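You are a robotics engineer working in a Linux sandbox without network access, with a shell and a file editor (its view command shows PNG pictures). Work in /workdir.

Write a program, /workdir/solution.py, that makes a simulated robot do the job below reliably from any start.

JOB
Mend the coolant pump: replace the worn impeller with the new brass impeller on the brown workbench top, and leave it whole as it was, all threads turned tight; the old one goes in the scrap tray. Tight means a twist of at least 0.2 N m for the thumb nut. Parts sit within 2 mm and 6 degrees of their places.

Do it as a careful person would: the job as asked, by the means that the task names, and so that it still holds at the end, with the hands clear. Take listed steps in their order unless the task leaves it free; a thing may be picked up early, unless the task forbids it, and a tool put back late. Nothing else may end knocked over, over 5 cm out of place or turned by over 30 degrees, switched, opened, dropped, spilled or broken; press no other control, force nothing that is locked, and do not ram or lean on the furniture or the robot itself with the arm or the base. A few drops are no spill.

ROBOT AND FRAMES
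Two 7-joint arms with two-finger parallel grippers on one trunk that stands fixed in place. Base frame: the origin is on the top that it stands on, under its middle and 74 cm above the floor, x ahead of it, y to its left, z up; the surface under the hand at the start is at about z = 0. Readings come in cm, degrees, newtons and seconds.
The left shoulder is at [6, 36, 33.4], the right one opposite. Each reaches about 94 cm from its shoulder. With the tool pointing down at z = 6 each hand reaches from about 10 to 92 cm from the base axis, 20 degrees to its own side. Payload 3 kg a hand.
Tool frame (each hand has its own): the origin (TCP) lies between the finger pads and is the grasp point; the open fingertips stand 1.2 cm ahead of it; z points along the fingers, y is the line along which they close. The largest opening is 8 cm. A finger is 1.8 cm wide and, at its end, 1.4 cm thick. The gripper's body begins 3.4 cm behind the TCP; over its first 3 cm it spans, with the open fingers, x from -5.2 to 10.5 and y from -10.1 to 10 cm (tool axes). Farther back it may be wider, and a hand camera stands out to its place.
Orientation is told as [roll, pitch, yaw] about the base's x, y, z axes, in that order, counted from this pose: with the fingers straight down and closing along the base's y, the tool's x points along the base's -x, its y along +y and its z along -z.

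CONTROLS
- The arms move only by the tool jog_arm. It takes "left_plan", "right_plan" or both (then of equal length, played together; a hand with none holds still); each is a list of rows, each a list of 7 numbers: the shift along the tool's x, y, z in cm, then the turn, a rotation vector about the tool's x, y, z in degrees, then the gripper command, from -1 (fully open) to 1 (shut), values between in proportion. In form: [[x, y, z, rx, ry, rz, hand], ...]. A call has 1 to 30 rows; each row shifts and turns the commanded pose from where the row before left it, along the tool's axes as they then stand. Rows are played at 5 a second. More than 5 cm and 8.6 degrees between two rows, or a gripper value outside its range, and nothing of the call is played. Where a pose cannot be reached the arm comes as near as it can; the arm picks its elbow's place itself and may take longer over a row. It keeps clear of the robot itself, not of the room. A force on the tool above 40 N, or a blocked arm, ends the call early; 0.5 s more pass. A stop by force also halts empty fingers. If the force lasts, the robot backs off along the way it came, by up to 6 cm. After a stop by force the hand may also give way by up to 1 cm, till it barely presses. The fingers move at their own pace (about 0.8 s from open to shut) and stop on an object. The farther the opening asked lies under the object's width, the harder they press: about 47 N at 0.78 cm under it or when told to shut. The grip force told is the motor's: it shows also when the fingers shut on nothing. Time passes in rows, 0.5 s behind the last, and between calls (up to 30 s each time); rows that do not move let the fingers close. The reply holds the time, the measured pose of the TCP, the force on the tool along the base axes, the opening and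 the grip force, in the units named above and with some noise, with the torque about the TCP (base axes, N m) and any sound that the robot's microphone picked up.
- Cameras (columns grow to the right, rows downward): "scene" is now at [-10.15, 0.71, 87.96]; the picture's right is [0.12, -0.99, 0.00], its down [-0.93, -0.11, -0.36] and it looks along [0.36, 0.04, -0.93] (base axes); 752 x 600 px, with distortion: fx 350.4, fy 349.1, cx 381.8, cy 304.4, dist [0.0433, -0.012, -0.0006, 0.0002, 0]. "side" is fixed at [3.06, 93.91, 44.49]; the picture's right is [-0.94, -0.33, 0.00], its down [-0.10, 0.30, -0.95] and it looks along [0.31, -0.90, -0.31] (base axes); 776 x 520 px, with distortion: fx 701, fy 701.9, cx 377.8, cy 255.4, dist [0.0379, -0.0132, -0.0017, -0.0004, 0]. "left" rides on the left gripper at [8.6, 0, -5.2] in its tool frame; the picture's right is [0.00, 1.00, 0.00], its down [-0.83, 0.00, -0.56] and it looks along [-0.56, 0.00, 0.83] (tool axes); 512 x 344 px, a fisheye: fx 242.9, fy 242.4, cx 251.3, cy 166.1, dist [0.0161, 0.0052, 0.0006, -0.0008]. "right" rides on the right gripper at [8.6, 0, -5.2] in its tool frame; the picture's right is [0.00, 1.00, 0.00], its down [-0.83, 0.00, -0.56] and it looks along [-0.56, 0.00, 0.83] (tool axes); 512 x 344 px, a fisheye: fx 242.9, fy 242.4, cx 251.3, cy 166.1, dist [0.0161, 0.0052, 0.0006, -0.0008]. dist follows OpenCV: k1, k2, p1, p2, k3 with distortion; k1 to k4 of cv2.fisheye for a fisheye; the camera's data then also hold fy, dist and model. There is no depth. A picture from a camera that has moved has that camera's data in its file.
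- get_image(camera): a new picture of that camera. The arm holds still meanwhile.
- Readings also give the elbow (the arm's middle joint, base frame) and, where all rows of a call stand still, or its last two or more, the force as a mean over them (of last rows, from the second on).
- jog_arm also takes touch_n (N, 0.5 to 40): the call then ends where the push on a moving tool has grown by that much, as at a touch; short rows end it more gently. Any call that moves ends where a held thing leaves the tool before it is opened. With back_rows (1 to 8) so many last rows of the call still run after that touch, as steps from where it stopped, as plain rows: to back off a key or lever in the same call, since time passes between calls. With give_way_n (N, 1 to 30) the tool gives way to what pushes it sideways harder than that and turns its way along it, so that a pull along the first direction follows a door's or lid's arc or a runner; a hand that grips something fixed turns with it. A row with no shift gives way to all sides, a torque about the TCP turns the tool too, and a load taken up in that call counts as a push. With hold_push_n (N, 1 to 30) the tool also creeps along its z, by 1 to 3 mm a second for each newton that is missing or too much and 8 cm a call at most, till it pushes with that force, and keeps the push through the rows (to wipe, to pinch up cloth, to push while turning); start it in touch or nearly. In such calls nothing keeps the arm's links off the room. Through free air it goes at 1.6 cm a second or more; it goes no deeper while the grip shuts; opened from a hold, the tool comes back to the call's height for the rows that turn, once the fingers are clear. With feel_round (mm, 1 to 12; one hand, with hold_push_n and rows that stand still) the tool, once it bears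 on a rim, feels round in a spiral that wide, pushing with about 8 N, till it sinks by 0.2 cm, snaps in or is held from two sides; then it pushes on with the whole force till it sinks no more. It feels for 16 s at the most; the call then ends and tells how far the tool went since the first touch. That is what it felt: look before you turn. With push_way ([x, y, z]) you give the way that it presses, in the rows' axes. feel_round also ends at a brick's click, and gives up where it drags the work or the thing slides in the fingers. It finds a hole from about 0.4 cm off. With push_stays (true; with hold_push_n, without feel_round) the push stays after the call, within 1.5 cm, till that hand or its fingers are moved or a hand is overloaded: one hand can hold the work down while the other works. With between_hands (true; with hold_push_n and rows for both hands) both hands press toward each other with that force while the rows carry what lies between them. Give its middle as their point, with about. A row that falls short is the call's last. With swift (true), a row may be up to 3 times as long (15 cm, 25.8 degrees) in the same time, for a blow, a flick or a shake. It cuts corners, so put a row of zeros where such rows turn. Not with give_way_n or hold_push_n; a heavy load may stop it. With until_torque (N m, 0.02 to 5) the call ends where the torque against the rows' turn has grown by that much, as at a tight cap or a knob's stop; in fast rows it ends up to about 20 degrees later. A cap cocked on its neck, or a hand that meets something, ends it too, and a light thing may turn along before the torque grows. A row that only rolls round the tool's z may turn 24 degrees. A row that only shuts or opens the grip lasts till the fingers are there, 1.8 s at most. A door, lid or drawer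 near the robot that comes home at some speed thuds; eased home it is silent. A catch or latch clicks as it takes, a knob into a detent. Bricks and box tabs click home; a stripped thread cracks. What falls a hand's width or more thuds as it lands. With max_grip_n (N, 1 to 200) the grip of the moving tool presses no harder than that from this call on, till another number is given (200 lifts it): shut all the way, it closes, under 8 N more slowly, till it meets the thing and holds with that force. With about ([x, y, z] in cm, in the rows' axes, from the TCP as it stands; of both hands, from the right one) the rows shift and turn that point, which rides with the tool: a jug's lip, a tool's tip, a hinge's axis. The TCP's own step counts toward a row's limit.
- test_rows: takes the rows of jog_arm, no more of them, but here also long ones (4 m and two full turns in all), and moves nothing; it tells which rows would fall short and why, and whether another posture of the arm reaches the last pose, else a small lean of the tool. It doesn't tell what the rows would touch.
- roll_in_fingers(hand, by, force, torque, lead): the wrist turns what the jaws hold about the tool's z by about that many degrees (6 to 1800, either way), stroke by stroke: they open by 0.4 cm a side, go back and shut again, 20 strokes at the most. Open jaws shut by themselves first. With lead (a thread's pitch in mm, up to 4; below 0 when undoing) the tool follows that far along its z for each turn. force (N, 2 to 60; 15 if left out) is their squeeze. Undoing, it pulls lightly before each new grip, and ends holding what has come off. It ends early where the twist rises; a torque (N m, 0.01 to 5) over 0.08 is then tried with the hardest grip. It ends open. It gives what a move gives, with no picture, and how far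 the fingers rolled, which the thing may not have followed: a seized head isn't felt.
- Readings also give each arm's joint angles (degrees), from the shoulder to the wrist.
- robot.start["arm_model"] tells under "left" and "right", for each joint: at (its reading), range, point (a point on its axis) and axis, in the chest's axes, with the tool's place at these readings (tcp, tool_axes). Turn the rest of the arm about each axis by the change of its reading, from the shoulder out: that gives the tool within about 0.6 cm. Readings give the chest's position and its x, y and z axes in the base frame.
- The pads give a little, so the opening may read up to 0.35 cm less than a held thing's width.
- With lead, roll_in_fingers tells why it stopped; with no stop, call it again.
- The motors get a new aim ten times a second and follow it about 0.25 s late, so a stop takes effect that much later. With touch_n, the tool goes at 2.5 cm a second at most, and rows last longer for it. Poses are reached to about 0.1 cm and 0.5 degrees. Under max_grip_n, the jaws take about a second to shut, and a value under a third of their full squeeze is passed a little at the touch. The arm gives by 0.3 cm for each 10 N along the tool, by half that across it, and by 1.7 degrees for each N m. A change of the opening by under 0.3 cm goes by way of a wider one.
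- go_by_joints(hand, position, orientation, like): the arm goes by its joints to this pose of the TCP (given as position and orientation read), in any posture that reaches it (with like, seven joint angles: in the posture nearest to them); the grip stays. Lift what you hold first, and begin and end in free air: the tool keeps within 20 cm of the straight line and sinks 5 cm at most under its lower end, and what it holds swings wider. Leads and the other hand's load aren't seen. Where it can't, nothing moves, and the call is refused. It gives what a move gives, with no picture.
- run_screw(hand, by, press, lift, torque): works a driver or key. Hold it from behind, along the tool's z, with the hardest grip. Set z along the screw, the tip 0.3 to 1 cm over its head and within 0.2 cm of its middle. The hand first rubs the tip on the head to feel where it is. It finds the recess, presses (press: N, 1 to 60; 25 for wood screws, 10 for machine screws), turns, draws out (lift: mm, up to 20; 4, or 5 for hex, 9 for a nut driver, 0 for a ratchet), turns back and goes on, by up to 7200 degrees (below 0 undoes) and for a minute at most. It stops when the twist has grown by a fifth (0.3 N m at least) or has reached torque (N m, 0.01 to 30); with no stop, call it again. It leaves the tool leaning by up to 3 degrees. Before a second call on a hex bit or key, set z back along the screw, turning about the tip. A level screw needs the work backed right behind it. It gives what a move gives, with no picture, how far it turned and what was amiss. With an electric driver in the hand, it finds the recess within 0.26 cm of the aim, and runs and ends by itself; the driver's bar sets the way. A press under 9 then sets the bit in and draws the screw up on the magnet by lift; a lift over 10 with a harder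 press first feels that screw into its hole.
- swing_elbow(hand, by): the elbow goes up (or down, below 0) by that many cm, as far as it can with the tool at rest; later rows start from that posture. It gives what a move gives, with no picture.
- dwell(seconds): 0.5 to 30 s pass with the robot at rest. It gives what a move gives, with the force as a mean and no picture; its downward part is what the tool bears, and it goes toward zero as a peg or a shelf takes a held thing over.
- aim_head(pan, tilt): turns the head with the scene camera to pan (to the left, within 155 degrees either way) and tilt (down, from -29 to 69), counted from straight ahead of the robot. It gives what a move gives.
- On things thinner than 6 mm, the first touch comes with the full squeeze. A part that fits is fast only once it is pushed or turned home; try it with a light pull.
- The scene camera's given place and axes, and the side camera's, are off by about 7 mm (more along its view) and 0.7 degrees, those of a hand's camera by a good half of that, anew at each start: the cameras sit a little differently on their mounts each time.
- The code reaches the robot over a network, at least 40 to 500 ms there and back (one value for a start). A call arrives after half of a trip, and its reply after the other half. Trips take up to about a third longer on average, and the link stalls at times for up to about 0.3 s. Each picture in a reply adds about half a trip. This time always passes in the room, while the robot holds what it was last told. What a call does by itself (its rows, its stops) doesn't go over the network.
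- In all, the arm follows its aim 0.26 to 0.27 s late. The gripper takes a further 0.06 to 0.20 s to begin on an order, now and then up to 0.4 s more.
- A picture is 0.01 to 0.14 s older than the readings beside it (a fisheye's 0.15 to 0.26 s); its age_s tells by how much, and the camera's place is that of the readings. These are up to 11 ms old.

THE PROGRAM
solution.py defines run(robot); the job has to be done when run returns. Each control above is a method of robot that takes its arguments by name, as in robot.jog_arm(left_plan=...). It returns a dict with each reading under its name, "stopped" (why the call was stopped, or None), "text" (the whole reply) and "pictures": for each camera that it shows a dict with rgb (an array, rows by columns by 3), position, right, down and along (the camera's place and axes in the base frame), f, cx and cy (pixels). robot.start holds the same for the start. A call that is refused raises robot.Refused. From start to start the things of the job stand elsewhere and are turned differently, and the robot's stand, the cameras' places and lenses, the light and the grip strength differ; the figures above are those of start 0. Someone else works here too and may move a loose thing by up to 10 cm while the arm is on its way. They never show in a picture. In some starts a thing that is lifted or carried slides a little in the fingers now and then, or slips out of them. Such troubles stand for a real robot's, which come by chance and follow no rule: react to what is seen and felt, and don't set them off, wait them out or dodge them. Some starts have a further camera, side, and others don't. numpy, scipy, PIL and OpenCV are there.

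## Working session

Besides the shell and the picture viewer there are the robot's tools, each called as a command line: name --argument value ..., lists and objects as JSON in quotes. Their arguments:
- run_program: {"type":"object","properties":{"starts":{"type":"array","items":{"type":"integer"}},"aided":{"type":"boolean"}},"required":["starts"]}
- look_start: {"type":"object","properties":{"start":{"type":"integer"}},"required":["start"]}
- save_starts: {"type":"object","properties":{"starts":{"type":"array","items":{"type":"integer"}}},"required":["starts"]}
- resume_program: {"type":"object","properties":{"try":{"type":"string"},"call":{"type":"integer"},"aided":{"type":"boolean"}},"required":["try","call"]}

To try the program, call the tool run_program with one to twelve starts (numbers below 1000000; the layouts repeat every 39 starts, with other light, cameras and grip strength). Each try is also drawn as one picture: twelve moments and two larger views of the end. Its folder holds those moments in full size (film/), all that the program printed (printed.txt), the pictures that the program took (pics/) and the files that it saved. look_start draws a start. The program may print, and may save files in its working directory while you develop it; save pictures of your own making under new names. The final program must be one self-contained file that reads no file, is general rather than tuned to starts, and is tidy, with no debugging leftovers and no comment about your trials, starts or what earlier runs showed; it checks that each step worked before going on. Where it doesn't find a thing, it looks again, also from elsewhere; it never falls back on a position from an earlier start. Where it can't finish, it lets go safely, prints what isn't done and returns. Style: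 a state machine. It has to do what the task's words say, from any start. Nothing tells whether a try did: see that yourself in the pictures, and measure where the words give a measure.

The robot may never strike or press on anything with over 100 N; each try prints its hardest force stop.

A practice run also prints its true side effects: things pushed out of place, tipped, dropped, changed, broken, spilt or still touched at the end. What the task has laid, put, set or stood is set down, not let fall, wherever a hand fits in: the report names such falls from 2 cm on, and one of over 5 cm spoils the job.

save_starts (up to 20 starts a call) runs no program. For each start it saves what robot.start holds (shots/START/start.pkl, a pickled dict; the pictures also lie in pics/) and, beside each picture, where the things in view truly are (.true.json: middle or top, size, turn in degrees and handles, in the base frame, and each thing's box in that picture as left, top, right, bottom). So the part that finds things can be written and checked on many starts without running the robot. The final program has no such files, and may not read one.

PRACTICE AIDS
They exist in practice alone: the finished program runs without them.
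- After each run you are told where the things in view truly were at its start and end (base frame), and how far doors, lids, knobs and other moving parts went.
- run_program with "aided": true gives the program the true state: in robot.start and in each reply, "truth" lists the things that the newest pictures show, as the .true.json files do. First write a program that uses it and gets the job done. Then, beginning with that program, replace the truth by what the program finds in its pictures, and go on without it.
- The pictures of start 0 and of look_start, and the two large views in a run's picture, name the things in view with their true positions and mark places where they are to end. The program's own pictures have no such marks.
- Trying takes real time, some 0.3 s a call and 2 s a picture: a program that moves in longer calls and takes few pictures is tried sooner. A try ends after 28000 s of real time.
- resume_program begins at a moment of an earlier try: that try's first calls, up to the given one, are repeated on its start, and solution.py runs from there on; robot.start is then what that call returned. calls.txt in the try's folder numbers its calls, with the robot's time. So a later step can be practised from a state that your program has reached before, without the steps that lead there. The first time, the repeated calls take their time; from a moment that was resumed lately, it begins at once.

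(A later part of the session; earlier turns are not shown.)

```bash
cd /workdir; cat src/b_bench.py; cat src/z_dev.py
```

```text
from a_vision import *
#---


# Room on the bench

HAND = ((0, -6.8, 3.4), (0, -3.4, 3.4), (0, 3.4, 3.4), (0, 6.8, 3.4), (3.3, 0, 2), (-4, 0, 4), (-7.5, 0, 3.6))
BASES = ((6, -36, 11), (6, 36, 11))
STEEP = 2.7     # how steeply unknown things are taken to rise from their edges
HOUSING = ((-2.7, 0, 3.8), (0, 0, 4.0), (2.7, 0, 3.8))
TOWER = ((0, 0, 2.9), (-STUD, 0, 1.4), (-3.5, 0, 1.4), (3.5, 0, 1.4), (STUD, 0, 1.4))


def body(kind):
    """Discs (ahead, aside, radius) that cover a part."""
    return [(0, 0, kind.radius)] + [(ahead, 0, 1) for ahead in (-STUD, -3.7, 3.7, STUD) if kind is COVER]


def fingers(kind):
    return [(0, side * (kind.opening / 2 + 0.7), 1.2) for side in (-1, 1)]


@cache
def hand_points(opening):
    """Points on the front of the fingers, the hand's body, its camera and the wrist, in the tool's axes."""
    def spread(ends, z):
        return np.linspace(*ends, int(np.ptp(ends) / (0.7 if z > -5 else 3)) + 2)

    inner = opening / 2
    faces = (((-0.9, 0.9), (inner, inner + 1.4), 1.2), ((-1, 1), (inner, inner + 2.4), -1),
             ((-2.4, 2.4), (0, 10.2), -3.4), ((-3.2, 3.2), (0, 10.2), -4.4), ((-5.2, -3.2), (0, 2), -4.55),
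             ((7, 9.6), (0, 2), -4.9), ((-6, 6), (0, 6), -11), ((-8, 8), (0, 8), -20))
    return np.array([(x, side * y, z) for xs, ys, z in faces for x, y, side in product(spread(xs, z), spread(ys, z), (-1, 1))])


class Bench:
    """A map of the bench top. What is not known to be bare or low counts as tall."""

    def __init__(self, view, pump, pump_yaw, tray, loose):
        self.grid = grid = Grid((30, 0), 65, 0.5)
        small = np.any([grid.within(xy, 7 if kind is COVER else kind.radius + 1.8) for kind, xy in loose], 0)
        low = in_box(grid.xy - pump, pump_yaw, (PLATE[0] + 1.5, PLATE[1]), 2.5) | in_box(grid.xy - tray[0], tray[1], TRAY, 3)
        bases = grid.paint(BASES, (0, 0), 0)
        self.blocked = (view.share(grid, 'bench', 0, 1, 0) < 0.55) & ~small | in_box(grid.xy - pump, pump_yaw, PLATE)
        self.unknown = self.blocked & ~low
        self.fixed = grid.paint(TOWER, pump, pump_yaw) | bases
        self.tall = self.unknown | self.fixed
        self.heights = np.minimum(STEEP * grid.distances(~self.unknown & ~bases), LOOKOUT - 2)

    def arrange(self, wishes, xy, yaws, lying):
        """Give each wish (kind, table of allowed places and yaws) a spot, as roomy as can be; None if there is none.

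        Lying are the (kind, xy, yaw) of the parts that are on the bench already.
        """
        xy = xy[:, None]
        hand_room = np.minimum(self.grid.gap(self.tall, HAND, xy, yaws), self.grid.gap(self.unknown, [(0, 0, 4)], xy, yaws))
        inward = -length(xy - xy.mean(0))
        for margin in (2.0, 1.5, 1.1, 0.8, 0.5, 0.2):
            for liking in (inward, -xy[..., 0], xy[..., 0], xy[..., 1], -xy[..., 1]):
                spots = self.pack(wishes, xy, yaws, list(lying), margin, np.where(hand_room >= margin, liking, -np.inf))
                if spots:
                    return spots
        return None

    def pack(self, wishes, xy, yaws, lying, margin, liking):
        spots = []
        solid, swept = self.blocked.copy(), self.blocked.copy()
        for kind, allowed in wishes:
            while lying:
                other, *spot = lying.pop()
                solid |= self.grid.paint(body(other), *spot)
                swept |= self.grid.paint(body(other) + fingers(other), *spot)
            places, turns = np.nonzero(allowed & (liking > -np.inf))
            options = xy[places, 0], yaws[turns]
            roomy = np.minimum(self.grid.gap(swept, body(kind), *options), self.grid.gap(solid, fingers(kind), *options)) >= margin
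            if not roomy.any():
                return None
            best = np.argmax(np.where(roomy, liking[places, turns] - 0.01 * abs(yaws[turns] - yaws.mean()), -np.inf))
            spots.append((options[0][best], options[1][best]))
            lying.append((kind, *spots[-1]))
        return spots


class Relief:
    """How high things stand round a place: the bench's unknown things, and some (mask, top), all widened by a margin."""

    def __init__(self, grid, bench, shapes, margin):
        self.grid, self.heights = grid, bench.grid.read(bench.heights, grid.xy)
        for mask, top in shapes:
            self.heights = np.maximum(self.heights, np.float32(top) * (grid.distances(mask) <= margin))

    def clearance(self, points, places):
        """How far some points stay above everything, when they are carried to each of the places."""
        return (points[:, 2] - self.grid.read(self.heights, np.asarray(places)[..., None, :] + points[:, :2])).min(-1)
from d_job import *
#---


# ---- development hook
import pickle, os, time, copy
RESUME = None
T0 = time.time()
np.set_printoptions(precision=2, suppress=True, linewidth=200)
LOG = open('log.txt', 'w', buffering=1)
def log(*a): print(*a, file=LOG)
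_print = print
def print(*a, **k):
    if 'file' in k: return _print(*a, **k)
    _print(*a); _print('PRINT', *a, file=LOG)

class Spy:
    def __init__(s, robot): s.__dict__.update(r=robot, n=0, truth=[], t=0, start=robot.start, Refused=robot.Refused, pics=0)
    def __getattr__(s, name):
        def call(**kw):
            if time.time() - T0 > 2700 or s.n > 2500: raise SystemExit('watchdog')
            out = getattr(s.r, name)(**kw); s.n += 1
            s.t = out.get('t', s.t)
            if out.get('truth') and name == 'get_image': s.truth = out['truth']
            side = 'left' if 'left_plan' in kw else 'right' if 'right_plan' in kw else kw.get('hand')
            if name == 'get_image':
                p = dict(out['pictures'][kw['camera']]); p['rgb'] = cv2.imencode('.png', p['rgb'])[1]
                pickle.dump(dict(pic=p, truth=out.get('truth'), mount=JOB.arm.mount if kw['camera'] != 'scene' else np.zeros(6), state=STATE, part=JOB.part and JOB.part.kind.name), open(f'v{s.n:04d}.pkl', 'wb'))
                log(f'  {s.n} image {kw["camera"]}')
            elif name == 'aim_head': pass
            elif name == 'test_rows': log(f'  {s.n} test {len(kw[side+"_plan"])}', str(out.get(f'{side} hand would fall short'))[:150])
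            elif side:
                g = lambda k: out.get(f'{side}_{k}')
                extra = [l for l in out['text'].split('\n') if l and not l.startswith(('left_', 'right_', 'left joints', 'right joints', 'chest', 'head', 't:', 'stopped'))]
                log(f'  {s.n} t{s.t} {name[:4]}{len(kw.get(side+"_plan", []))}', ' '.join(f'{k[:5]}={v}' for k, v in kw.items() if k in ('touch_n', 'until_torque', 'hold_push_n', 'max_grip_n', 'feel_round')),
                    g('position'), g('orientation'), 'F', g('mean force') or g('ft_force'), 'Tz', g('wrist_torque')[2], 'gap', g('finger_gap'), g('finger_force'), 'el', [round(v) for v in g('elbow')], 'J', [round(v) for v in g('joint angles')[:3]], 'STOP ' + out['stopped'][:40] if out['stopped'] else '', ' '.join(extra)[:160])
            return out
        return call

NAMES = {'thumb nut': 'thumb nut', 'cover': 'suction cover', 'chamber': 'stage chamber', 'impeller': 'brass impeller', 'worn impeller': 'worn impeller'}
def true_of(kind, xy):
    L = [t for t in SPY.truth or [] if t['name'] == NAMES[kind.name] and 'centre' in t]
    return min(L, key=lambda t: length(np.array(t['centre'][:2]) - xy)) if L else None

_look_for = Job.look_for
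def look_for(s, part, near, z, *a, **k):
    ok = _look_for(s, part, near, z, *a, **k); t = true_of(part.kind, part.xy if ok else near)
    if t: log('SEEN', SPY.n, part.kind.name, z, ok, 'err', part.xy - t['centre'][:2] if ok else None, 'yaw', round(wrap(part.yaw - t['yaw'] - (s.stack[0].seat[3] - s.pump_yaw if part.kind is IMPELLER else 0), part.kind.period), 1), 'true', t['centre'], t['tilt'])
    else: log('SEEN', SPY.n, part.kind.name, z, ok, part.xy)
    return ok
Job.look_for = look_for
_adjust = adjust
def adjust(sightings, xy, yaw):
    out = _adjust(sightings, xy, yaw); t = true_of(COVER, xy)
    log('ADJUST', len(sightings), out[0], round(out[1], 2), out[2][:3], np.degrees(out[2][3:]), round(out[3], 2), t and t['centre']); return out

def run(robot):
    global JOB, SPY, STATE
    SPY = Spy(robot); state = State.SURVEY
    if RESUME and robot.start['t'] > 0:
        d = pickle.load(open(RESUME, 'rb')); JOB = thaw(d); state = State[d['state']]; SPY.n = d['n']
    else: JOB = Job(SPY)
    while state is not State.DONE:
        STATE = state.name
        if time.time() - T0 > 2700: raise SystemExit('watchdog')
        if state is State.CHOOSE or state is State.MAP: pickle.dump(freeze(JOB, state), open(f's{SPY.n:04d}.pkl', 'wb'))
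        if state is not State.CHOOSE: log('==', state.name, JOB.part and JOB.part.kind.name, 'call', SPY.n, 't', SPY.t, 'cpu', round(time.process_time()))
        state = JOB.step(state)

import io
class P(pickle.Pickler):
    def persistent_id(s, o):
        if o is SPY: return 'spy'
        if isinstance(o, Kind): return ('kind', o.name)
        if isinstance(o, Enum): return ('enum', type(o).__name__, o.name)
        if isinstance(o, type) and o.__name__ in ('Job', 'Arm', 'Part', 'Bench', 'Grid', 'View'): return ('class', o.__name__)
    def reducer_override(s, o):
        if type(o).__name__ in ('Job', 'Arm', 'Part', 'Bench', 'Grid', 'View'):
            d = dict(o.__dict__)
            if 'reply' in d: d['reply'] = {k: v for k, v in d['reply'].items() if k != 'pictures'}
            import copyreg; return copyreg._reconstructor, (type(o), object, None), d
        return NotImplemented
class U(pickle.Unpickler):
    def persistent_load(s, i):
        if i == 'spy': return SPY
        if i[0] == 'kind': return {k.name: k for k in (NUT, COVER, CHAMBER, IMPELLER, WORN)}[i[1]]
        if i[0] == 'enum': return globals()[i[1]][i[2]]
        return globals()[i[1]]
import zlib
def freeze(job, state):
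    b = io.BytesIO(); P(b).dump(job); return dict(job=zlib.compress(b.getvalue(), 1), state=state.name, n=SPY.n)
def thaw(d):
    job = U(io.BytesIO(zlib.decompress(d['job']))).load()
    for k, v in Job(SPY).__dict__.items(): job.__dict__.setdefault(k, v)
    for a in (job.arm, job.other):
        for k, v in Arm(SPY, a.side).__dict__.items(): a.__dict__.setdefault(k, v)
        a.reply = SPY.start
    return job


MODE = None
RNG = np.random.default_rng(int(abs(time.time() * 1000) + os.getpid()) % 2 ** 32)
deg = lambda a: round(float(np.degrees(np.arccos(np.clip(a[2], -1, 1)))))

_sighting = Job.sighting
def sighting(s, views, near):
    sc, lie = _sighting(s, views, near); t = true_of(s.part.kind, lie[0, :2])
    log('SIGHT', SPY.n, round(sc, 2), lie[0], deg(lie[1]), 'lug', round(bearing(lie[2])), 'true', t and (t['centre'], t['tilt'], t['yaw'], 'err', round(length(lie[0] - t['centre']), 2)))
    return sc, lie
Job.sighting = sighting
_take = Job.take
def take(s, lie):
    _take(s, lie)
    if STATE in ('RETRIEVE', 'HAND_OVER'): log('TAKE', s.arm.side, s.arm.pose, s.part.hold[0], s.part.hold[1], s.arm.reading('finger_gap'))
Job.take = take

if MODE and MODE.startswith('drop'):
    DROPPED = set()
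    _park, _fit = Job.park, Job.fit
    def let_fall(s, goal):
        arm, part = s.arm, s.part
        way = arm.route(goal); rows = arm.rows(arm.pose, way, 4); k = int(RNG.uniform(0.1, 0.75) * len(rows))
        if MODE == 'dropflip':
            arm.move(*way[:-1], way[-1] + [0, 0, 8, 0, 0, 0]); arm.travel(upright(arm.pose[:2], 21, arm.azimuth(arm.pose[:2])))
            turn = [[0, 0, 0, 0, -RNG.uniform(60, 105) / 16, 0, 1.0]] * 16
            if arm.first_short(turn) == 16:
                arm.jog(turn); arm.holding = False; arm.grip = -1.0; arm.jog([arm.row()] * 4); arm.jog([[0, 0, 0, 0, -r[4], 0, -1] for r in turn])
            else: arm.holding = False; arm.grip = -1.0; arm.jog([arm.row()] * 4)
        else:
            rows = rows[:k] + [r[:6] + [arm.grip_for(part.kind.width + 1.5)] for r in rows[k:k + 6]]
            arm.holding = False; arm.jog(rows)
        arm.grip = 1.0; arm.jog([arm.row()])
        log('DROP', part.kind.name, k, len(rows), arm.pose[:2] - s.pump)
        s.troubles[:] = []
        raise Lost('injected')
    def park(s):
        part = s.part
        if id(part) not in DROPPED:
            DROPPED.add(id(part))
            if RNG.random() < 0.7:
                if part.spot is None: s.plan_spots()
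                goal = part.resting(part.spot[0], 0.0, part.spot[1])
                if s.arm.route(goal): let_fall(s, goal)
        return _park(s)
    Job.park = park
    _scrap = Job.scrap
    def scrap(s):
        if id(s.part) not in DROPPED:
            DROPPED.add(id(s.part))
            goal = next((g for g in s.tray_poses()[:6] if s.arm.route(g)), None)
            if goal is not None: let_fall(s, goal)
        return _scrap(s)
    Job.scrap = scrap
    _choose = Job.choose
    def choose(s):
        state = _choose(s)
        if MODE != 'dropall' and state is State.PICK and s.part is s.new: log('END OF DROPS'); return State.DONE
        return state
    Job.choose = choose
```

```bash
cd /workdir; cat src/a_vision.py
```

```text
"""Mend the coolant pump: take it apart, change the worn impeller for the new one, and put it together again.

Lengths are in cm and angles in degrees. A yaw is the direction in which the hand's side without the camera points.
"""
import re
from collections import Counter
from contextlib import suppress
from dataclasses import dataclass, replace
from enum import Enum, auto
from functools import cache
from itertools import product

import cv2
import numpy as np
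from scipy.ndimage import gaussian_filter1d
from scipy.optimize import least_squares
from scipy.spatial.transform import Rotation

STUD = 5.2                  # from the shaft to either stud
PORT = 5.7                  # from the shaft to the brass port at the pump's side
STUD_TOP = 9.1
SHAFT_TOP = 6.1
HOUSING_TOP = 2.2
NUT_SEAT = 7.9              # foot of a tight nut
THREAD_TOP = 8.5            # foot of a nut that rests on the start of its thread
PITCH = 0.1
PLATE = (8.5, 7.5)          # half sizes of the pump's plate, along and across the line of the studs
PLATE_TOP = 0.55
TRAY = (6.5, 5.0)           # half sizes of the scrap tray
TRAY_FLOOR = 0.4
TRAY_RIM = 3.0
CARRY = 13.5                # height of the TCP at which a held part passes over the pump
LOOKOUT = 30.0              # height of the TCP for a wide look
HIGH = 42.0                 # height of the TCP at which the whole arm passes over everything
REACH = (31.0, 77.0)        # from an arm's base, with the fingers pointing down
EASY_REACH = 68.0           # up to here the elbow stays high
LEANS = np.arange(-30, 51, 10)      # with which the hand's body stays off the bench; above 0 its camera goes up
MEETING = (42.0, 0.0, 45.0)         # where one hand gives a part to the other
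FAINT, SURE = 0.35, 0.55            # how well a lost part has to fit the views: at least, and to end the search
NUT_PLAY = 3.6              # opening at which the fingers turn freely round a nut
FIRM = 60                   # N, more than the gripper has
TIGHTEN = 0.32              # N m to which a nut is turned
PROOF = 0.27                # N m that it then has to stand without turning on


@dataclass(frozen=True)
class Kind:
    """What a kind of part looks like and how it is held. Heights count from its foot."""
    name: str
    tubes: tuple            # (inner radius, outer radius, bottom, top) of what it is made of, the widest first
    rings: tuple            # (radius, height) of the round edges that are plainest from above
    face: tuple             # colour, inner radius, outer radius and height of its coloured face
    grip: float             # height of the TCP while it is held
    width: float            # between the pads
    period: float           # turn after which it is gripped alike

    @property
    def radius(self):
        return self.tubes[0][1]

    @property
    def height(self):
        return max(tube[3] for tube in self.tubes)

    @property
    def perch(self):
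        return self.grip - self.height / 2

    @property
    def opening(self):
        return self.width + 1.4

    def depth(self, rise):
        """How far it reaches below its middle when its axis rises by that share (1: upright, -1: upside down)."""
        return np.max([(self.height / 2 - z) * rise + outer * np.sqrt(abs(1 - rise ** 2))
                       for _, outer, *ends in self.tubes for z in ends], 0)


NUT = Kind('thumb nut', ((0.3, 1.33, 0.7, 1.6), (0.3, 0.65, 0, 0.7)),
           ((1.32, 1.6),), ('brass', 0.5, 1.3, 1.5), 1.75, 2.62, 30)
COVER = Kind('cover', ((0, 2.85, 0, 1.3), (0, 1.7, 1.3, 2.6)),
             ((1.7, 2.3), (2.85, 1.3)), ('teal', 2.0, 2.8, 1.3), 1.7, 5.65, 180)
CHAMBER = Kind('chamber', ((2.65, 2.87, 0, 2.2), (0.62, 2.62, 2.1, 2.5)),
               ((0.62, 2.5), (2.87, 2.5)), ('shiny', 0.9, 2.4, 2.5), 1.75, 5.73, 30)
IMPELLER = Kind('impeller', ((0.55, 2.35, 0, 0.2), (0.55, 0.93, 0.2, 1.7)),
                ((0.55, 1.7), (2.35, 0.15)), ('brass', 0.0, 2.2, 0.5), 2.2, 1.86, 60)
WORN = replace(IMPELLER, name='worn impeller', rings=((0.55, 1.7), (0.93, 1.7)), face=('rusty', 0.0, 2.2, 0.5), period=30)
STACK = ((IMPELLER, 2.25), (CHAMBER, 2.2), (IMPELLER, 4.45), (CHAMBER, 4.4), (COVER, 6.6))    # kinds and their feet


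class Trouble(Exception):
    """A step did not work."""


class Lost(Trouble):
    """The held part has left the fingers."""


# Geometry

def heading(degrees):
    """The level unit vector (or vectors) at an angle."""
    angle = np.radians(degrees)
    return np.stack([np.cos(angle), np.sin(angle)], -1)


def bearing(vector):
    return np.degrees(np.arctan2(vector[..., 1], vector[..., 0]))


def length(vector):
    return np.linalg.norm(vector, axis=-1)


def unit(vector):
    return vector / (length(vector)[..., None] + 1e-9)


def frame(axis):
    """Three unit vectors at right angles, as rows; the last one is along axis."""
    first = unit(np.cross([0.001, 1, 0.002], axis))
    return np.array([first, np.cross(unit(axis), first), unit(axis)])


def wrap(angle, period=360.0):
    return (angle + period / 2) % period - period / 2


def at_height(xy, z):
    xy = np.asarray(xy, float)
    return np.concatenate([xy, np.broadcast_to(z, xy.shape[:-1])[..., None]], -1)


def in_box(xy, yaw, half_sizes, extra=0.0):
    return (abs(xy @ heading(yaw)) < half_sizes[0] + extra) & (abs(xy @ heading(yaw + 90)) < half_sizes[1] + extra)


def placed(discs, xy, yaw):
    """The middles and radii of discs (ahead, aside, radius) that go with a hand, or many, at xy."""
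    ahead, aside, radii = np.array(discs, float).T
    xy, yaw = np.asarray(xy)[..., None, :], np.asarray(yaw)[..., None]
    return xy + ahead[:, None] * heading(yaw) + aside[:, None] * heading(yaw + 90), radii


class Grid:
    """Square cells on a level plane; rows run along x, columns along y."""

    def __init__(self, centre, half, cell):
        steps = np.arange(-round(half / cell), round(half / cell) + 1) * cell
        self.cell = cell
        self.xy = np.asarray(centre, float) + np.stack(np.meshgrid(steps, steps, indexing='ij'), -1)

    def index(self, xy):
        index = np.rint((np.asarray(xy) - self.xy[0, 0]) / self.cell).astype(int).clip(0, len(self.xy) - 1)
        return index[..., 0], index[..., 1]

    def read(self, layer, xy):
        return layer[self.index(xy)]

    def best(self, score):
        index = np.unravel_index(np.argmax(score), score.shape)
        return self.xy[index], float(score[index])

    def within(self, xy, reach):
        return length(self.xy - xy) <= reach

    def paint(self, discs, xy, yaw):
        middles, radii = placed(discs, xy, yaw)
        return (length(self.xy[:, :, None] - middles) <= radii).any(-1)

    def distances(self, mask):
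        return cv2.distanceTransform((~mask).astype(np.uint8), cv2.DIST_L2, 5) * self.cell

    def gap(self, mask, discs, xy, yaw=0.0):
        """The least distance from the discs to the mask."""
        middles, radii = placed(discs, xy, yaw)
        return (self.read(self.distances(mask), middles) - radii).min(-1)

    def offsets(self, reach):
        return Grid((0, 0), reach, self.cell).xy

    @staticmethod
    def match(layer, kernel):
        if kernel.ndim == 3:
            return sum(Grid.match(layer[..., k], kernel[..., k]) for k in range(kernel.shape[2]))
        return cv2.filter2D(layer.astype(np.float32), -1, kernel.astype(np.float32), borderType=cv2.BORDER_CONSTANT)

    def share(self, mask, inner, outer):
        """For each cell, how much of the ring round it is in the mask."""
        distance = length(self.offsets(outer))
        ring = (distance >= inner) & (distance <= outer)
        return self.match(mask, ring / ring.sum())


# Seeing

def tint(blue, light):
    """How much bluer a colour is than the bench in a shadow that deep."""
    return blue - 0.7 * np.clip(light, -0.6, 0.1)


COLOURS = {
    'bench': lambda red, blue, light: (abs(red) < 0.13) & (abs(tint(blue, light)) < 0.2) & (abs(light + 0.25) < 0.7),
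    'brass': lambda red, blue, light: (abs(red) < 0.35) & ((tint(blue, light) < -0.3) | (blue < 0.1) & (light > 0.45)),
    'teal': lambda red, blue, light: (red < -0.42) & (blue > 0.15),
    'red': lambda red, blue, light: (red > 0.28) & (blue > -0.15),
    'steel': lambda red, blue, light: (red > -0.5) & (red < -0.08) & (blue > 0.17),
    'shiny': lambda red, blue, light: COLOURS['steel'](red, blue, light) | (abs(red) < 0.3) & (blue > -0.3) & (light < 0.2),
    'rusty': lambda red, blue, light: (abs(red) < 0.3) & (blue < 0.12) & (light < 0.1),
}


def grain(patch, cell, faint=0.4):
    """For each cell, a vector at twice the angle of the way across its edge; it is up to 1 long where that is clear."""
    dx, dy = np.gradient(cv2.GaussianBlur(patch, (0, 0), 0.8), cell, axis=(0, 1))
    xx, xy, yy = (dx * dx).sum(-1), (dx * dy).sum(-1), (dy * dy).sum(-1)
    return np.stack([xx - yy, 2 * xy], -1) / (xx + yy + faint)[..., None]


class View:
    """A picture and its camera. Colours are logarithms, counted from the bench top's brown."""

    def __init__(self, picture, mount=(0,) * 6):
        self.picture = picture
        self.remount(mount)
        log = np.log(cv2.GaussianBlur(picture['rgb'].astype(np.float32), (0, 0), 0.6) + 6)
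        self.colour = np.stack([log[..., 0] - log[..., 1], log[..., 2] - log[..., 1], log[..., 1]], -1)
        seen = self.colour if picture['model'] == 'fisheye' else self.sample(Grid((25, 0), 30, 0.5).xy, 0)
        brown = seen[(seen[..., 0] > 0.1) & (seen[..., 0] < 0.5) & (seen[..., 1] < -0.18) & (seen[..., 1] > -0.75)]
        self.colour -= np.median(brown, 0) if len(brown) > 500 else np.float32([0.23, -0.36, 4.5])

    def remount(self, mount):
        """Correct the camera's given place by a shift and a rotation vector in its own axes."""
        axes = np.array([self.picture[name] for name in ('right', 'down', 'along')], float).T
        self.origin = np.array(self.picture['position']) + axes @ mount[:3]
        self.axes = axes @ Rotation.from_rotvec(mount[3:]).as_matrix()

    def project(self, xy, z):
        x, y, depth = np.moveaxis((at_height(xy, z) - self.origin) @ self.axes, -1, 0)
        k = self.picture['dist']
        if self.picture['model'] == 'fisheye':
            across = np.hypot(x, y) + 1e-9
            angle = np.arctan2(across, depth)
            scale = angle * np.polyval([*k[::-1], 1], angle ** 2) / across
            u, v = x * scale, y * scale
        else:
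            x, y = (np.clip(side / np.maximum(depth, 1e-3), -1.6, 1.6) for side in (x, y))
            square = x * x + y * y
            scale = np.polyval([k[4], k[1], k[0], 1], square)
            u = x * scale + 2 * k[2] * x * y + k[3] * (square + 2 * x * x)
            v = y * scale + 2 * k[3] * x * y + k[2] * (square + 2 * y * y)
        return np.stack([self.picture['f'] * u + self.picture['cx'], self.picture['fy'] * v + self.picture['cy']], -1)

    def covers(self, xy, z, border=0.01):
        """Whether points lie inside the picture."""
        return (abs(self.project(xy, z) / self.colour.shape[1::-1] - 0.5) < 0.5 - border).all(-1)

    def sample(self, xy, z):
        """The colours seen at a table of points; black outside the picture."""
        pixels = self.project(xy, z).astype(np.float32)
        return cv2.remap(self.colour, pixels, None, cv2.INTER_LINEAR, borderValue=(-0.2, 0.0, -2.7))

    def shows(self, name, xy, z):
        return COLOURS[name](*np.moveaxis(self.sample(xy, z), -1, 0))

    def share(self, grid, name, inner, outer, z):
        return grid.share(self.shows(name, grid.xy, z), inner, outer)

    def circles(self, grid, radius, z):
        """For each cell, how well an edge runs round it at this radius and height (up to 1)."""
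        offsets = grid.offsets(radius + 3 * grid.cell)
        ring = np.exp(-0.5 * ((length(offsets) - radius) / grid.cell) ** 2)
        waves = heading(2 * bearing(offsets)) * ring[..., None] / ring.sum()
        return grid.match(grain(self.sample(grid.xy, z), grid.cell), waves)

    def edges(self, xy, z, ways, reach):
        """From each point, how far along its way the strongest edge lies, and how clear that is (up to 1)."""
        steps = np.linspace(-reach, reach, 33)
        lines = self.sample(xy[:, None] + steps[:, None] * ways[:, None], np.reshape(z, (-1, 1)))
        edge = cv2.GaussianBlur(length(np.gradient(lines, steps, axis=1)), (7, 1), 0)
        offset = steps[np.argmax(edge, 1)]
        return offset, np.minimum(edge.max(1) / 2.0, 1) * (abs(offset) < reach) * self.covers(xy, z)

    def fit_circle(self, xy, radius, z):
        """The middle of a level circle near xy."""
        ways = heading(np.arange(0, 360, 5))
        model = np.c_[ways, np.ones(len(ways))]
        for reach in (0.2, 0.14, 0.12):
            offset, clear = self.edges(xy + radius * ways, z, ways, reach)
            weight = clear
            for scale in (0.12, 0.08, 0.05, 0.04, 0.04):
                shift = np.linalg.solve((model.T * weight) @ model + np.diag([1, 1, 3]), (model.T * weight) @ offset)
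                weight = clear / (1 + ((offset - model @ shift) / scale) ** 2) ** 2
            xy = xy + shift[:2]
        return xy


def enough(share, needed):
    return np.minimum(share / needed, 1)


def likeness(view, grid, kind, foot):
    """For each cell, how much it looks like the middle of such a part (up to 1)."""
    colour, inner, outer, z = kind.face
    edges = np.min([view.circles(grid, radius, foot + height) for radius, height in kind.rings], 0)
    return edges * enough(view.share(grid, colour, inner, outer, foot + z), 0.4)


def locate(view, kind, near, reach, foot=0.0, taken=()):
    """The middle of an upright part within reach of near, but not at a taken place; None if there is none."""
    grid = Grid(near, reach + kind.radius + 0.5, 0.08)
    score = likeness(view, grid, kind, foot) * grid.within(near, reach)
    for place in taken:
        score[grid.within(place, 2.0)] = 0
    xy, match = grid.best(score)
    if match < (0.5 if kind is NUT else 0.35):
        return None
    return np.mean([view.fit_circle(xy, radius, foot + z) for radius, z in kind.rings], 0)


def bore_yaw(view, xy, foot):
    """The direction of a flat of an impeller's six-sided bore."""
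    angles = np.arange(0, 360, 3)
    rings = xy + np.linspace(0.42, 0.72, 7)[:, None, None] * heading(angles)
    light = np.exp(view.sample(rings, foot + IMPELLER.height)[..., 2]).mean(0)
    return bearing(light @ heading(6 * angles)) / 6


def lug_line(view, xy, foot):
    """The middle between the cover's two lugs, and the direction of the line through them."""
    angles = np.arange(0, 180, 1.0)
    spokes = xy + np.r_[np.linspace(-6, -4.4, 9), np.linspace(4.4, 6, 9)][:, None, None] * heading(angles)
    yaw = bearing(view.shows('teal', spokes, foot + 1.3).mean(0) ** 2 @ heading(2 * angles)) / 2
    first, second = (view.fit_circle(xy + side * STUD * heading(yaw), 0.9, foot + 1.3) for side in (-1, 1))
    return (first + second) / 2, bearing(second - first)


def nut_pair(view, near):
    """The middle between the pump's two nuts and the direction of the line through them, or None."""
    grid = Grid(near, 13, 0.1)
    nuts = likeness(view, grid, NUT, NUT_SEAT)
    middles = Grid(near, 6, 0.1)
    pairs = [(*middles.best(np.minimum(*(grid.read(nuts, middles.xy + side * STUD * heading(yaw)) for side in (-1, 1)))),
              yaw) for yaw in range(180)]
    xy, match, yaw = max(pairs, key=lambda pair: pair[1])
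    return (xy, yaw) if match > 0.3 else None


def pump_outline(xy, yaw, eye):
    """Points on the edges of the pump's plate and nuts as seen from eye: places, heights and outward ways."""
    sides = np.repeat(heading(np.arange(0, 360, 90)), 14, 0)
    along = np.tile(np.linspace(-0.9, 0.9, 14), 4)[:, None] * sides[:, ::-1]
    ring = heading(np.arange(0, 360, 15))
    nuts = [[side * STUD, 0] + NUT.rings[0][0] * ring for side in (-1, 1)]
    turn = heading(np.array([yaw, yaw + 90]))
    points, ways = xy + np.vstack([(sides + along) * PLATE, *nuts]) @ turn, np.vstack([sides, ring, ring]) @ turn
    heights = np.where(((eye[:2] - points) * ways).sum(-1) > 0, 0.0, PLATE_TOP)
    heights[len(sides):] = NUT_SEAT + NUT.height
    return points, heights, ways


def adjust(views, xy, yaw):
    """Fit the pump's place and the hand camera's mount to views of it; also the share of its edges that agree."""
    def outlines(guess):
        for view in views:
            view.remount(guess[3:])
            yield view, *pump_outline(guess[:2], guess[2], np.array(view.picture['position']))

    def misfits(guess):
        pixels = [((view.project(points, z) - seen) * across).sum(-1) * clear
                  for (view, points, z, _), (seen, across, clear) in zip(outlines(guess), found)]
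        return np.r_[np.concatenate(pixels) / (2 * reach), guess[3:6] / 0.3, guess[6:] / 0.005]

    guess = np.r_[xy, yaw, np.zeros(6)]
    for reach in (1.2, 0.8, 0.5, 0.3, 0.2):
        found = []
        for view, points, z, ways in outlines(guess):
            offset, clear = view.edges(points, z, ways, reach)
            points = points + offset[:, None] * ways
            seen = view.project(points, z)
            along = view.project(points + 0.01 * ways[:, ::-1] * [1, -1], z) - seen
            found.append((seen, heading(bearing(along) + 90), clear))
        guess = least_squares(misfits, guess, loss='cauchy', x_scale=[0.1, 0.1, 1] + [0.1] * 3 + [0.005] * 3).x
    clear = np.concatenate([clear for *_, clear in found]) > 0.3
    return guess[:2], guess[2], guess[3:], np.mean(clear & (abs(misfits(guess)[:-6]) < 2.5))


def spot_pump(view, grid):
    """Teal on a dark plate, with brass on top and bare bench round it."""
    plate = grid.share(view.shows('steel', grid.xy, 0.6) | view.shows('teal', grid.xy, 0.6), 4, 7)
    xy, match = grid.best(plate * enough(view.share(grid, 'teal', 0, 4, 4), 0.5)
                          * enough(view.share(grid, 'bench', 12, 14, 0), 0.6)
                          * enough(view.share(grid, 'brass', 4, 6.5, 9), 0.03))
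    return xy if match > 0.5 else None


def spot_tray(view, grid):
    """The middle of the scrap tray and the direction of its length, or None. It may be partly hidden."""
    red = view.shows('red', grid.xy, 0.0) & view.shows('red', grid.xy, TRAY_RIM)
    bare = view.shows('bench', grid.xy, 0.0) | view.shows('bench', grid.xy, TRAY_RIM)
    offsets, fits = grid.offsets(length(TRAY) + 2), []
    for yaw in range(0, 180, 5):
        inside = in_box(offsets, yaw, TRAY)
        around = in_box(offsets, yaw, TRAY, 1.5) & ~inside
        score = grid.match(1.0 * red - 2.0 * bare, inside) - grid.match(2.0 * red - 0.1 * bare, around)
        fits.append((*grid.best(score / inside.sum()), yaw))
    xy, match, yaw = max(fits, key=lambda fit: fit[1])
    return (xy, yaw) if match > 0.2 else None


def spot_parts(view, grid, kind, allowed):
    """The likeliest places of a loose part: small patches on the bench, first those of its colour."""
    score = (1 - view.share(grid, 'bench', 0, kind.radius, 0.7)) * allowed
    score *= enough(view.share(grid, 'bench', kind.radius + 1, kind.radius + 2.5, 0), 0.7) ** 2
    score *= 0.4 + 0.6 * enough(view.share(grid, kind.face[0], 0, kind.radius, 0.7), 0.5)
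    places = []
    while len(places) < 3 and score.max() > 0.2:
        places.append(grid.best(score)[0])
        score[grid.within(places[-1], 5)] = 0
    return places


# Seeing a part that has fallen

AXES = np.array([at_height(np.sin(np.radians(tilt)) * heading(way), np.cos(np.radians(tilt))) for tilt in range(0, 181, 10)
                 for way in np.linspace(0, 360, max(1, round(36 * np.sin(np.radians(tilt)))), endpoint=False)])


@cache
def contour(kind, aspect):
    """The edges that a part shows to an eye that many degrees off its axis, towards x: points, ways along, weights."""
    ring, edges = heading(np.arange(0, 360, 6)), {}
    for inner, outer, bottom, top in kind.tubes:
        for radius, z in ((inner, bottom), (inner, top), (outer, bottom), (outer, top)):
            edges[radius, z] = np.c_[at_height(radius * ring, z), at_height(ring[:, ::-1] * [-1, 1], 0),
                                     np.full(len(ring), radius ** 0.5 / len(ring))]
        edges[outer] = [(0, side * outer, z, 0, 0, 1, (top - bottom) / outer ** 0.5 / (20 * np.pi))
                        for side in (-1, 1) for z in np.linspace(bottom, top, 10)]
    points, ways, weights = np.split(np.vstack(list(edges.values())), [3, 6], 1)
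    rays = points[:, None] + np.arange(0.3, 6, 0.05)[:, None] * heading(90 - aspect) @ np.eye(3)[::2]
    radius, z, rim = length(rays[..., :2]), rays[..., 2], 0.1 * (1 - ways[:, 2:])
    hidden = np.any([(radius > inner - rim) & (radius < outer + rim) & (z > bottom) & (z < top)
                     for inner, outer, bottom, top in kind.tubes], (0, 2))
    return points[~hidden] - [0, 0, kind.height / 2], ways[~hidden], weights[~hidden, 0] / kind.radius ** 0.5


def pose_scores(view, kind, near, middles, slack):
    """For each of the AXES and each of some middles round near, how well such a part fits a view."""
    cell = kind.radius / 16
    grid, stamp = Grid((0, 0), 2.5 * kind.radius, cell), Grid((0, 0), 1.3 * kind.radius, cell)
    axes, distance = frame(view.origin - near), length(view.origin - near)

    def flat(offsets):
        local = offsets @ axes.T
        return local[..., :2] / (1 - local[..., 2:] / distance)

    plane = near + grid.xy @ axes[:2]
    field = cv2.GaussianBlur(grain(view.sample(plane[..., :2], plane[..., 2]), cell, 1.5 / kind.radius ** 2), (0, 0), 0.4)
    colour = enough(grid.share(view.shows(kind.face[0], plane[..., :2], plane[..., 2]), 0, 0.85 * kind.radius), 0.35)
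    cells, blur = grid.index(flat(middles - near)), np.ones((2 * round(slack / cell) + 1,) * 2)
    for axis in AXES:
        points, ways, weights = contour(kind, 5 * round(np.degrees(np.arccos(np.clip(axis @ axes[2], -1, 1))) / 5))
        aside = unit(np.cross(axis, axes[2]))
        turn = np.array([np.cross(aside, axis), aside, axis])
        ways = ways @ turn @ axes[:2].T
        weights = weights * length(ways)
        kernel = np.zeros(stamp.xy.shape)
        np.add.at(kernel, stamp.index(flat(points @ turn)), -heading(2 * bearing(ways)) * weights[:, None])
        yield cv2.dilate(grid.match(field, kernel) - 0.3 * weights.sum() - 0.8 * (1 - colour), blur)[cells]


def fit_pose(views, kind, near, vacant, floors, slack):
    """The middle and axis of a part that lies any way up within its radius of near, and how well that fits.

    It is taken to lie where vacant allows, most likely flat on one of the floors. The views may be off by slack.
    """
    steps = np.linspace(-kind.radius, kind.radius, 33)
    middles = near + np.stack(np.meshgrid(steps, steps, steps[abs(steps) < 2]), -1).reshape(-1, 3)
    middles = middles[vacant(middles)]
    if not len(middles):
        return near, AXES[0], -1.0
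    poses = []
    for axis, *fits in zip(AXES, *(pose_scores(view, kind, near, middles, slack) for view in views)):
        afloat = abs(middles[:, 2] - kind.depth(axis[2]) - np.array(floors)[:, None]).min(0)
        score = np.mean(fits, 0) - 0.4 * np.clip(afloat - 0.1, 0, 0.5) + 0.06 * (abs(axis[2]) > 0.999)
        poses.append((middles[score.argmax()], axis, float(score.max())))
    return max(poses, key=lambda pose: pose[2])


def spot_strays(views, kind, near, vacant, count):
    """The likeliest places of a fallen part, where the views agree on its colour and its round edges."""
    def signs(view, z):
        colour = view.shows(kind.face[0], grid.xy, z)
        edges = view.circles(grid, kind.radius, z) + 0.5 * view.circles(grid, kind.tubes[-1][0] or kind.tubes[-1][1], z)
        patch = grid.share(colour & ~view.shows('bench', grid.xy, z), 0, 0.8 * kind.radius)
        return edges * enough(grid.share(colour, 0, kind.radius), 0.3) + 0.6 * patch

    def agreed(z):
        seen = np.array([view.covers(grid.xy, z, 0.03) for view in views])
        return (seen * [signs(view, z) for view in views]).sum(0) / np.maximum(seen.sum(0), 1.6)

    grid = Grid(near, 30, 0.2)
    heights = np.r_[np.arange(0.3, 3, 0.6), np.arange(3.5, 12, 1.0)]
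    scores = np.array([agreed(z) for z in heights])
    points = np.array([at_height(grid.xy, z) for z in np.maximum(heights, kind.height / 2 + 0.3)])
    scores *= vacant(points)
    places = []
    while len(places) < count and scores.max() > 0.3:
        places.append(points[np.unravel_index(np.argmax(scores), scores.shape)])
        scores[length(points - places[-1]) < max(2.5, 1.3 * kind.radius)] = 0
    return places


def lug_way(views, middle, axis):
    """The direction of the line through the lugs of a cover that lies any way up."""
    ways = heading(np.arange(0, 360, 3)) @ frame(axis)[:2]
    spokes = middle - 0.2 * axis + np.linspace(3.3, 6, 10)[:, None, None] * ways
    teal = np.mean([view.shows('teal', spokes[..., :2], spokes[..., 2]) for view in views], (0, 1)).reshape(2, -1)
    return ways[np.argmax(gaussian_filter1d(teal.prod(0) ** 2, 2, mode='wrap'))]
```

```bash
cd /workdir; grep -n "PRINT\|^==" runs/034_start13/log.txt | tail -30; tail -50 runs/034_start13/log.txt | cut -c1-230
```

```text
71:== PARK thumb nut call 66 t 138.7 cpu 2
82:== UNSCREW thumb nut call 75 t 155.1 cpu 2
138:== PARK thumb nut call 130 t 278.8 cpu 2
149:== LIFT_OFF cover call 139 t 293.6 cpu 2
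158:== PARK cover call 147 t 306.6 cpu 2
169:== LIFT_OFF chamber call 156 t 320.7 cpu 2
178:== PARK chamber call 164 t 334.4 cpu 2
189:== INSPECT impeller call 173 t 351.5 cpu 2
194:== LIFT_OFF impeller call 177 t 356.5 cpu 2
203:== PARK impeller call 185 t 367.7 cpu 2
214:== LIFT_OFF chamber call 194 t 384.0 cpu 2
222:== PARK chamber call 201 t 399.5 cpu 2
233:== INSPECT impeller call 210 t 414.4 cpu 3
238:== LIFT_OFF worn impeller call 214 t 418.3 cpu 3
247:== SCRAP worn impeller call 222 t 431.6 cpu 3
259:== PICK impeller call 233 t 448.6 cpu 3
260:PRINT pick: the impeller cannot be gripped as usual
261:== SEARCH impeller call 233 t 448.6 cpu 3
288:PRINT search: the left hand does not reach [  22.  -16.   42. -103.]
289:== SEARCH impeller call 259 t 448.6 cpu 3
316:PRINT search: the left hand does not reach [  22.  -16.   42. -103.]
317:== SEARCH impeller call 285 t 448.6 cpu 3
344:PRINT search: the left hand does not reach [  22.  -16.   42. -103.]
345:== SEARCH impeller call 311 t 448.6 cpu 3
372:PRINT search: the left hand does not reach [  22.  -16.   42. -103.]
373:== SEARCH impeller call 337 t 448.6 cpu 3
400:PRINT search: the left hand does not reach [  22.  -16.   42. -103.]
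401:== SEARCH impeller call 363 t 448.6 cpu 3
402:== GIVE_UP impeller call 363 t 448.6 cpu 3
403:PRINT Not done: the impeller is not on the pump; the chamber is not on the pump; the cover is not on the pump; the thumb nut is not on the pump; the thumb nuts are not known to be tight.
  322 test 5 row 1, 2, 3, 4, 5 (row 1: the arm would meet the other arm; short by 13.3 cm and 0.0 degrees; another posture of the arm reaches the last pose)
  323 test 6 row 1, 2, 3, 4, 5, 6 (row 1: the arm would meet the other arm; short by 13.3 cm and 0.0 degrees; another posture of the arm reaches the last pose)
  324 test 4 row 1, 2, 3, 4 (row 1: the arm would meet the other arm; short by 13.3 cm and 0.0 degrees; another posture of the arm reaches the last pose)
  325 test 6 row 1, 2, 3, 4, 5, 6 (row 1: the arm would meet the other arm; short by 13.3 cm and 0.0 degrees; another posture of the arm reaches the last pose)
  326 test 4 row 1, 2, 3, 4 (row 1: the arm would meet the other arm; short by 13.3 cm and 0.0 degrees; another posture of the arm reaches the last pose)
  327 test 6 row 1, 2, 3, 4, 5, 6 (row 1: the arm would meet the other arm; short by 13.3 cm and 0.0 degrees; another posture of the arm reaches the last pose)
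  328 test 4 row 1, 2, 3, 4 (row 1: the arm would meet the other arm; short by 13.3 cm and 0.0 degrees; another posture of the arm reaches the last pose)
  329 test 6 row 1, 2, 3, 4, 5, 6 (row 1: the arm would meet the other arm; short by 13.3 cm and 0.0 degrees; another posture of the arm reaches the last pose)
  330 test 4 row 1, 2, 3, 4 (row 1: the arm would meet the other arm; short by 13.3 cm and 0.0 degrees; another posture of the arm reaches the last pose)
  331 test 6 row 1, 2, 3, 4, 5, 6 (row 1: the arm would meet the other arm; short by 13.3 cm and 0.0 degrees; another posture of the arm reaches the last pose)
  332 test 4 row 1, 2, 3, 4 (row 1: the arm would meet the other arm; short by 13.3 cm and 0.0 degrees; another posture of the arm reaches the last pose)
  333 test 6 row 1, 2, 3, 4, 5, 6 (row 1: the arm would meet the other arm; short by 13.3 cm and 0.0 degrees; another posture of the arm reaches the last pose)
  334 test 5 row 1, 2, 3, 4, 5 (row 1: the arm would meet the other arm; short by 13.3 cm and 0.0 degrees; another posture of the arm reaches the last pose)
  335 test 6 row 1, 2, 3, 4, 5, 6 (row 1: the arm would meet the other arm; short by 13.3 cm and 0.0 degrees; another posture of the arm reaches the last pose)
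  336 test 5 row 1, 2, 3, 4, 5 (row 1: the arm would meet the other arm; short by 13.3 cm and 0.0 degrees; another posture of the arm reaches the last pose)
  337 test 7 row 1, 2, 3, 4, 5, 6, 7 (row 1: the arm would meet the other arm; short by 13.3 cm and 0.0 degrees; another posture of the arm reaches the last pose)
PRINT search: the left hand does not reach [  22.  -16.   42. -103.]
== SEARCH impeller call 337 t 448.6 cpu 3
  338 test 5 row 1, 2, 3, 4, 5 (row 1: the arm would meet the other arm; short by 13.3 cm and 0.0 degrees; another posture of the arm reaches the last pose)
  339 test 7 row 1, 2, 3, 4, 5, 6, 7 (row 1: the arm would meet the other arm; short by 13.3 cm and 0.0 degrees; another posture of the arm reaches the last pose)
  340 test 5 row 1, 2, 3, 4, 5 (row 1: the arm would meet the other arm; short by 13.3 cm and 0.0 degrees; another posture of the arm reaches the last pose)
  341 test 7 row 1, 2, 3, 4, 5, 6, 7 (row 1: the arm would meet the other arm; short by 13.3 cm and 0.0 degrees; another posture of the arm reaches the last pose)
  342 test 5 row 1, 2, 3, 4, 5 (row 1: the arm would meet the other arm; short by 13.3 cm and 0.0 degrees; another posture of the arm reaches the last pose)
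  343 test 7 row 1, 2, 3, 4, 5, 6, 7 (row 1: the arm would meet the other arm; short by 13.3 cm and 0.0 degrees; another posture of the arm reaches the last pose)
  344 test 5 row 1, 2, 3, 4, 5 (row 1: the arm would meet the other arm; short by 13.3 cm and 0.0 degrees; another posture of the arm reaches the last pose)
  345 test 7 row 1, 2, 3, 4, 5, 6, 7 (row 1: the arm would meet the other arm; short by 13.3 cm and 0.0 degrees; another posture of the arm reaches the last pose)
  346 test 5 row 1, 2, 3, 4, 5 (row 1: the arm would meet the other arm; short by 13.3 cm and 0.0 degrees; another posture of the arm reaches the last pose)
  347 test 7 row 1, 2, 3, 4, 5, 6, 7 (row 1: the arm would meet the other arm; short by 13.3 cm and 0.0 degrees; another posture of the arm reaches the last pose)
  348 test 5 row 1, 2, 3, 4, 5 (row 1: the arm would meet the other arm; short by 13.3 cm and 0.0 degrees; another posture of the arm reaches the last pose)
  349 test 7 row 1, 2, 3, 4, 5, 6, 7 (row 1: the arm would meet the other arm; short by 13.3 cm and 0.0 degrees; another posture of the arm reaches the last pose)
  350 test 5 row 1, 2, 3, 4, 5 (row 1: the arm would meet the other arm; short by 13.3 cm and 0.0 degrees; another posture of the arm reaches the last pose)
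  351 test 8 row 1, 2, 3, 4, 5, 6, 7, 8 (row 1: the arm would meet the other arm; short by 13.3 cm and 0.0 degrees; another posture of the arm reaches the last pos
  352 test 5 row 1, 2, 3, 4, 5 (row 1: the arm would meet the other arm; short by 13.3 cm and 0.0 degrees; another posture of the arm reaches the last pose)
  353 test 8 row 1, 2, 3, 4, 5, 6, 7, 8 (row 1: the arm would meet the other arm; short by 13.3 cm and 0.0 degrees; another posture of the arm reaches the last pos
  354 test 5 row 1, 2, 3, 4, 5 (row 1: the arm would meet the other arm; short by 13.3 cm and 0.0 degrees; another posture of the arm reaches the last pose)
  355 test 8 row 1, 2, 3, 4, 5, 6, 7, 8 (row 1: the arm would meet the other arm; short by 13.3 cm and 0.0 degrees; another posture of the arm reaches the last pos
  356 test 5 row 1, 2, 3, 4, 5 (row 1: the arm would meet the other arm; short by 13.3 cm and 0.0 degrees; another posture of the arm reaches the last pose)
  357 test 8 row 1, 2, 3, 4, 5, 6, 7, 8 (row 1: the arm would meet the other arm; short by 13.3 cm and 0.0 degrees; another posture of the arm reaches the last pos
  358 test 5 row 1, 2, 3, 4, 5 (row 1: the arm would meet the other arm; short by 13.3 cm and 0.0 degrees; another posture of the arm reaches the last pose)
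  359 test 8 row 1, 2, 3, 4, 5, 6, 7, 8 (row 1: the arm would meet the other arm; short by 13.3 cm and 0.0 degrees; another posture of the arm reaches the last pos
  360 test 5 row 1, 2, 3, 4, 5 (row 1: the arm would meet the other arm; short by 13.3 cm and 0.0 degrees; another posture of the arm reaches the last pose)
  361 test 8 row 1, 2, 3, 4, 5, 6, 7, 8 (row 1: the arm would meet the other arm; short by 13.3 cm and 0.0 degrees; another posture of the arm reaches the last pos
  362 test 5 row 1, 2, 3, 4, 5 (row 1: the arm would meet the other arm; short by 13.3 cm and 0.0 degrees; another posture of the arm reaches the last pose)
  363 test 7 row 1, 2, 3, 4, 5, 6, 7 (row 1: the arm would meet the other arm; short by 13.3 cm and 0.0 degrees; another posture of the arm reaches the last pose)
PRINT search: the left hand does not reach [  22.  -16.   42. -103.]
== SEARCH impeller call 363 t 448.6 cpu 3
== GIVE_UP impeller call 363 t 448.6 cpu 3
PRINT Not done: the impeller is not on the pump; the chamber is not on the pump; the cover is not on the pump; the thumb nut is not on the pump; the thumb nuts are not known to be tight.
  364 t469.3 jog_1  [24.06, -36.45, 13.6] [-0.3, -0.1, 141.5] F [0.05, 0.0, -0.01] Tz 0.0 gap 4.15 0.1 el [22, 10, 45] J [48, 58, 44]  
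  365 t471.4 jog_28  [24.15, -36.41, 16.79] [-0.3, -0.1, 141.5] F [0.1, -0.6, -0.8] Tz -0.02 gap 4.15 0.1 el [22, 11, 46] J [47, 56, 44]  left hand out of reach, approached as far as the arm can: row 7 (row 7: the arm would meet t
```

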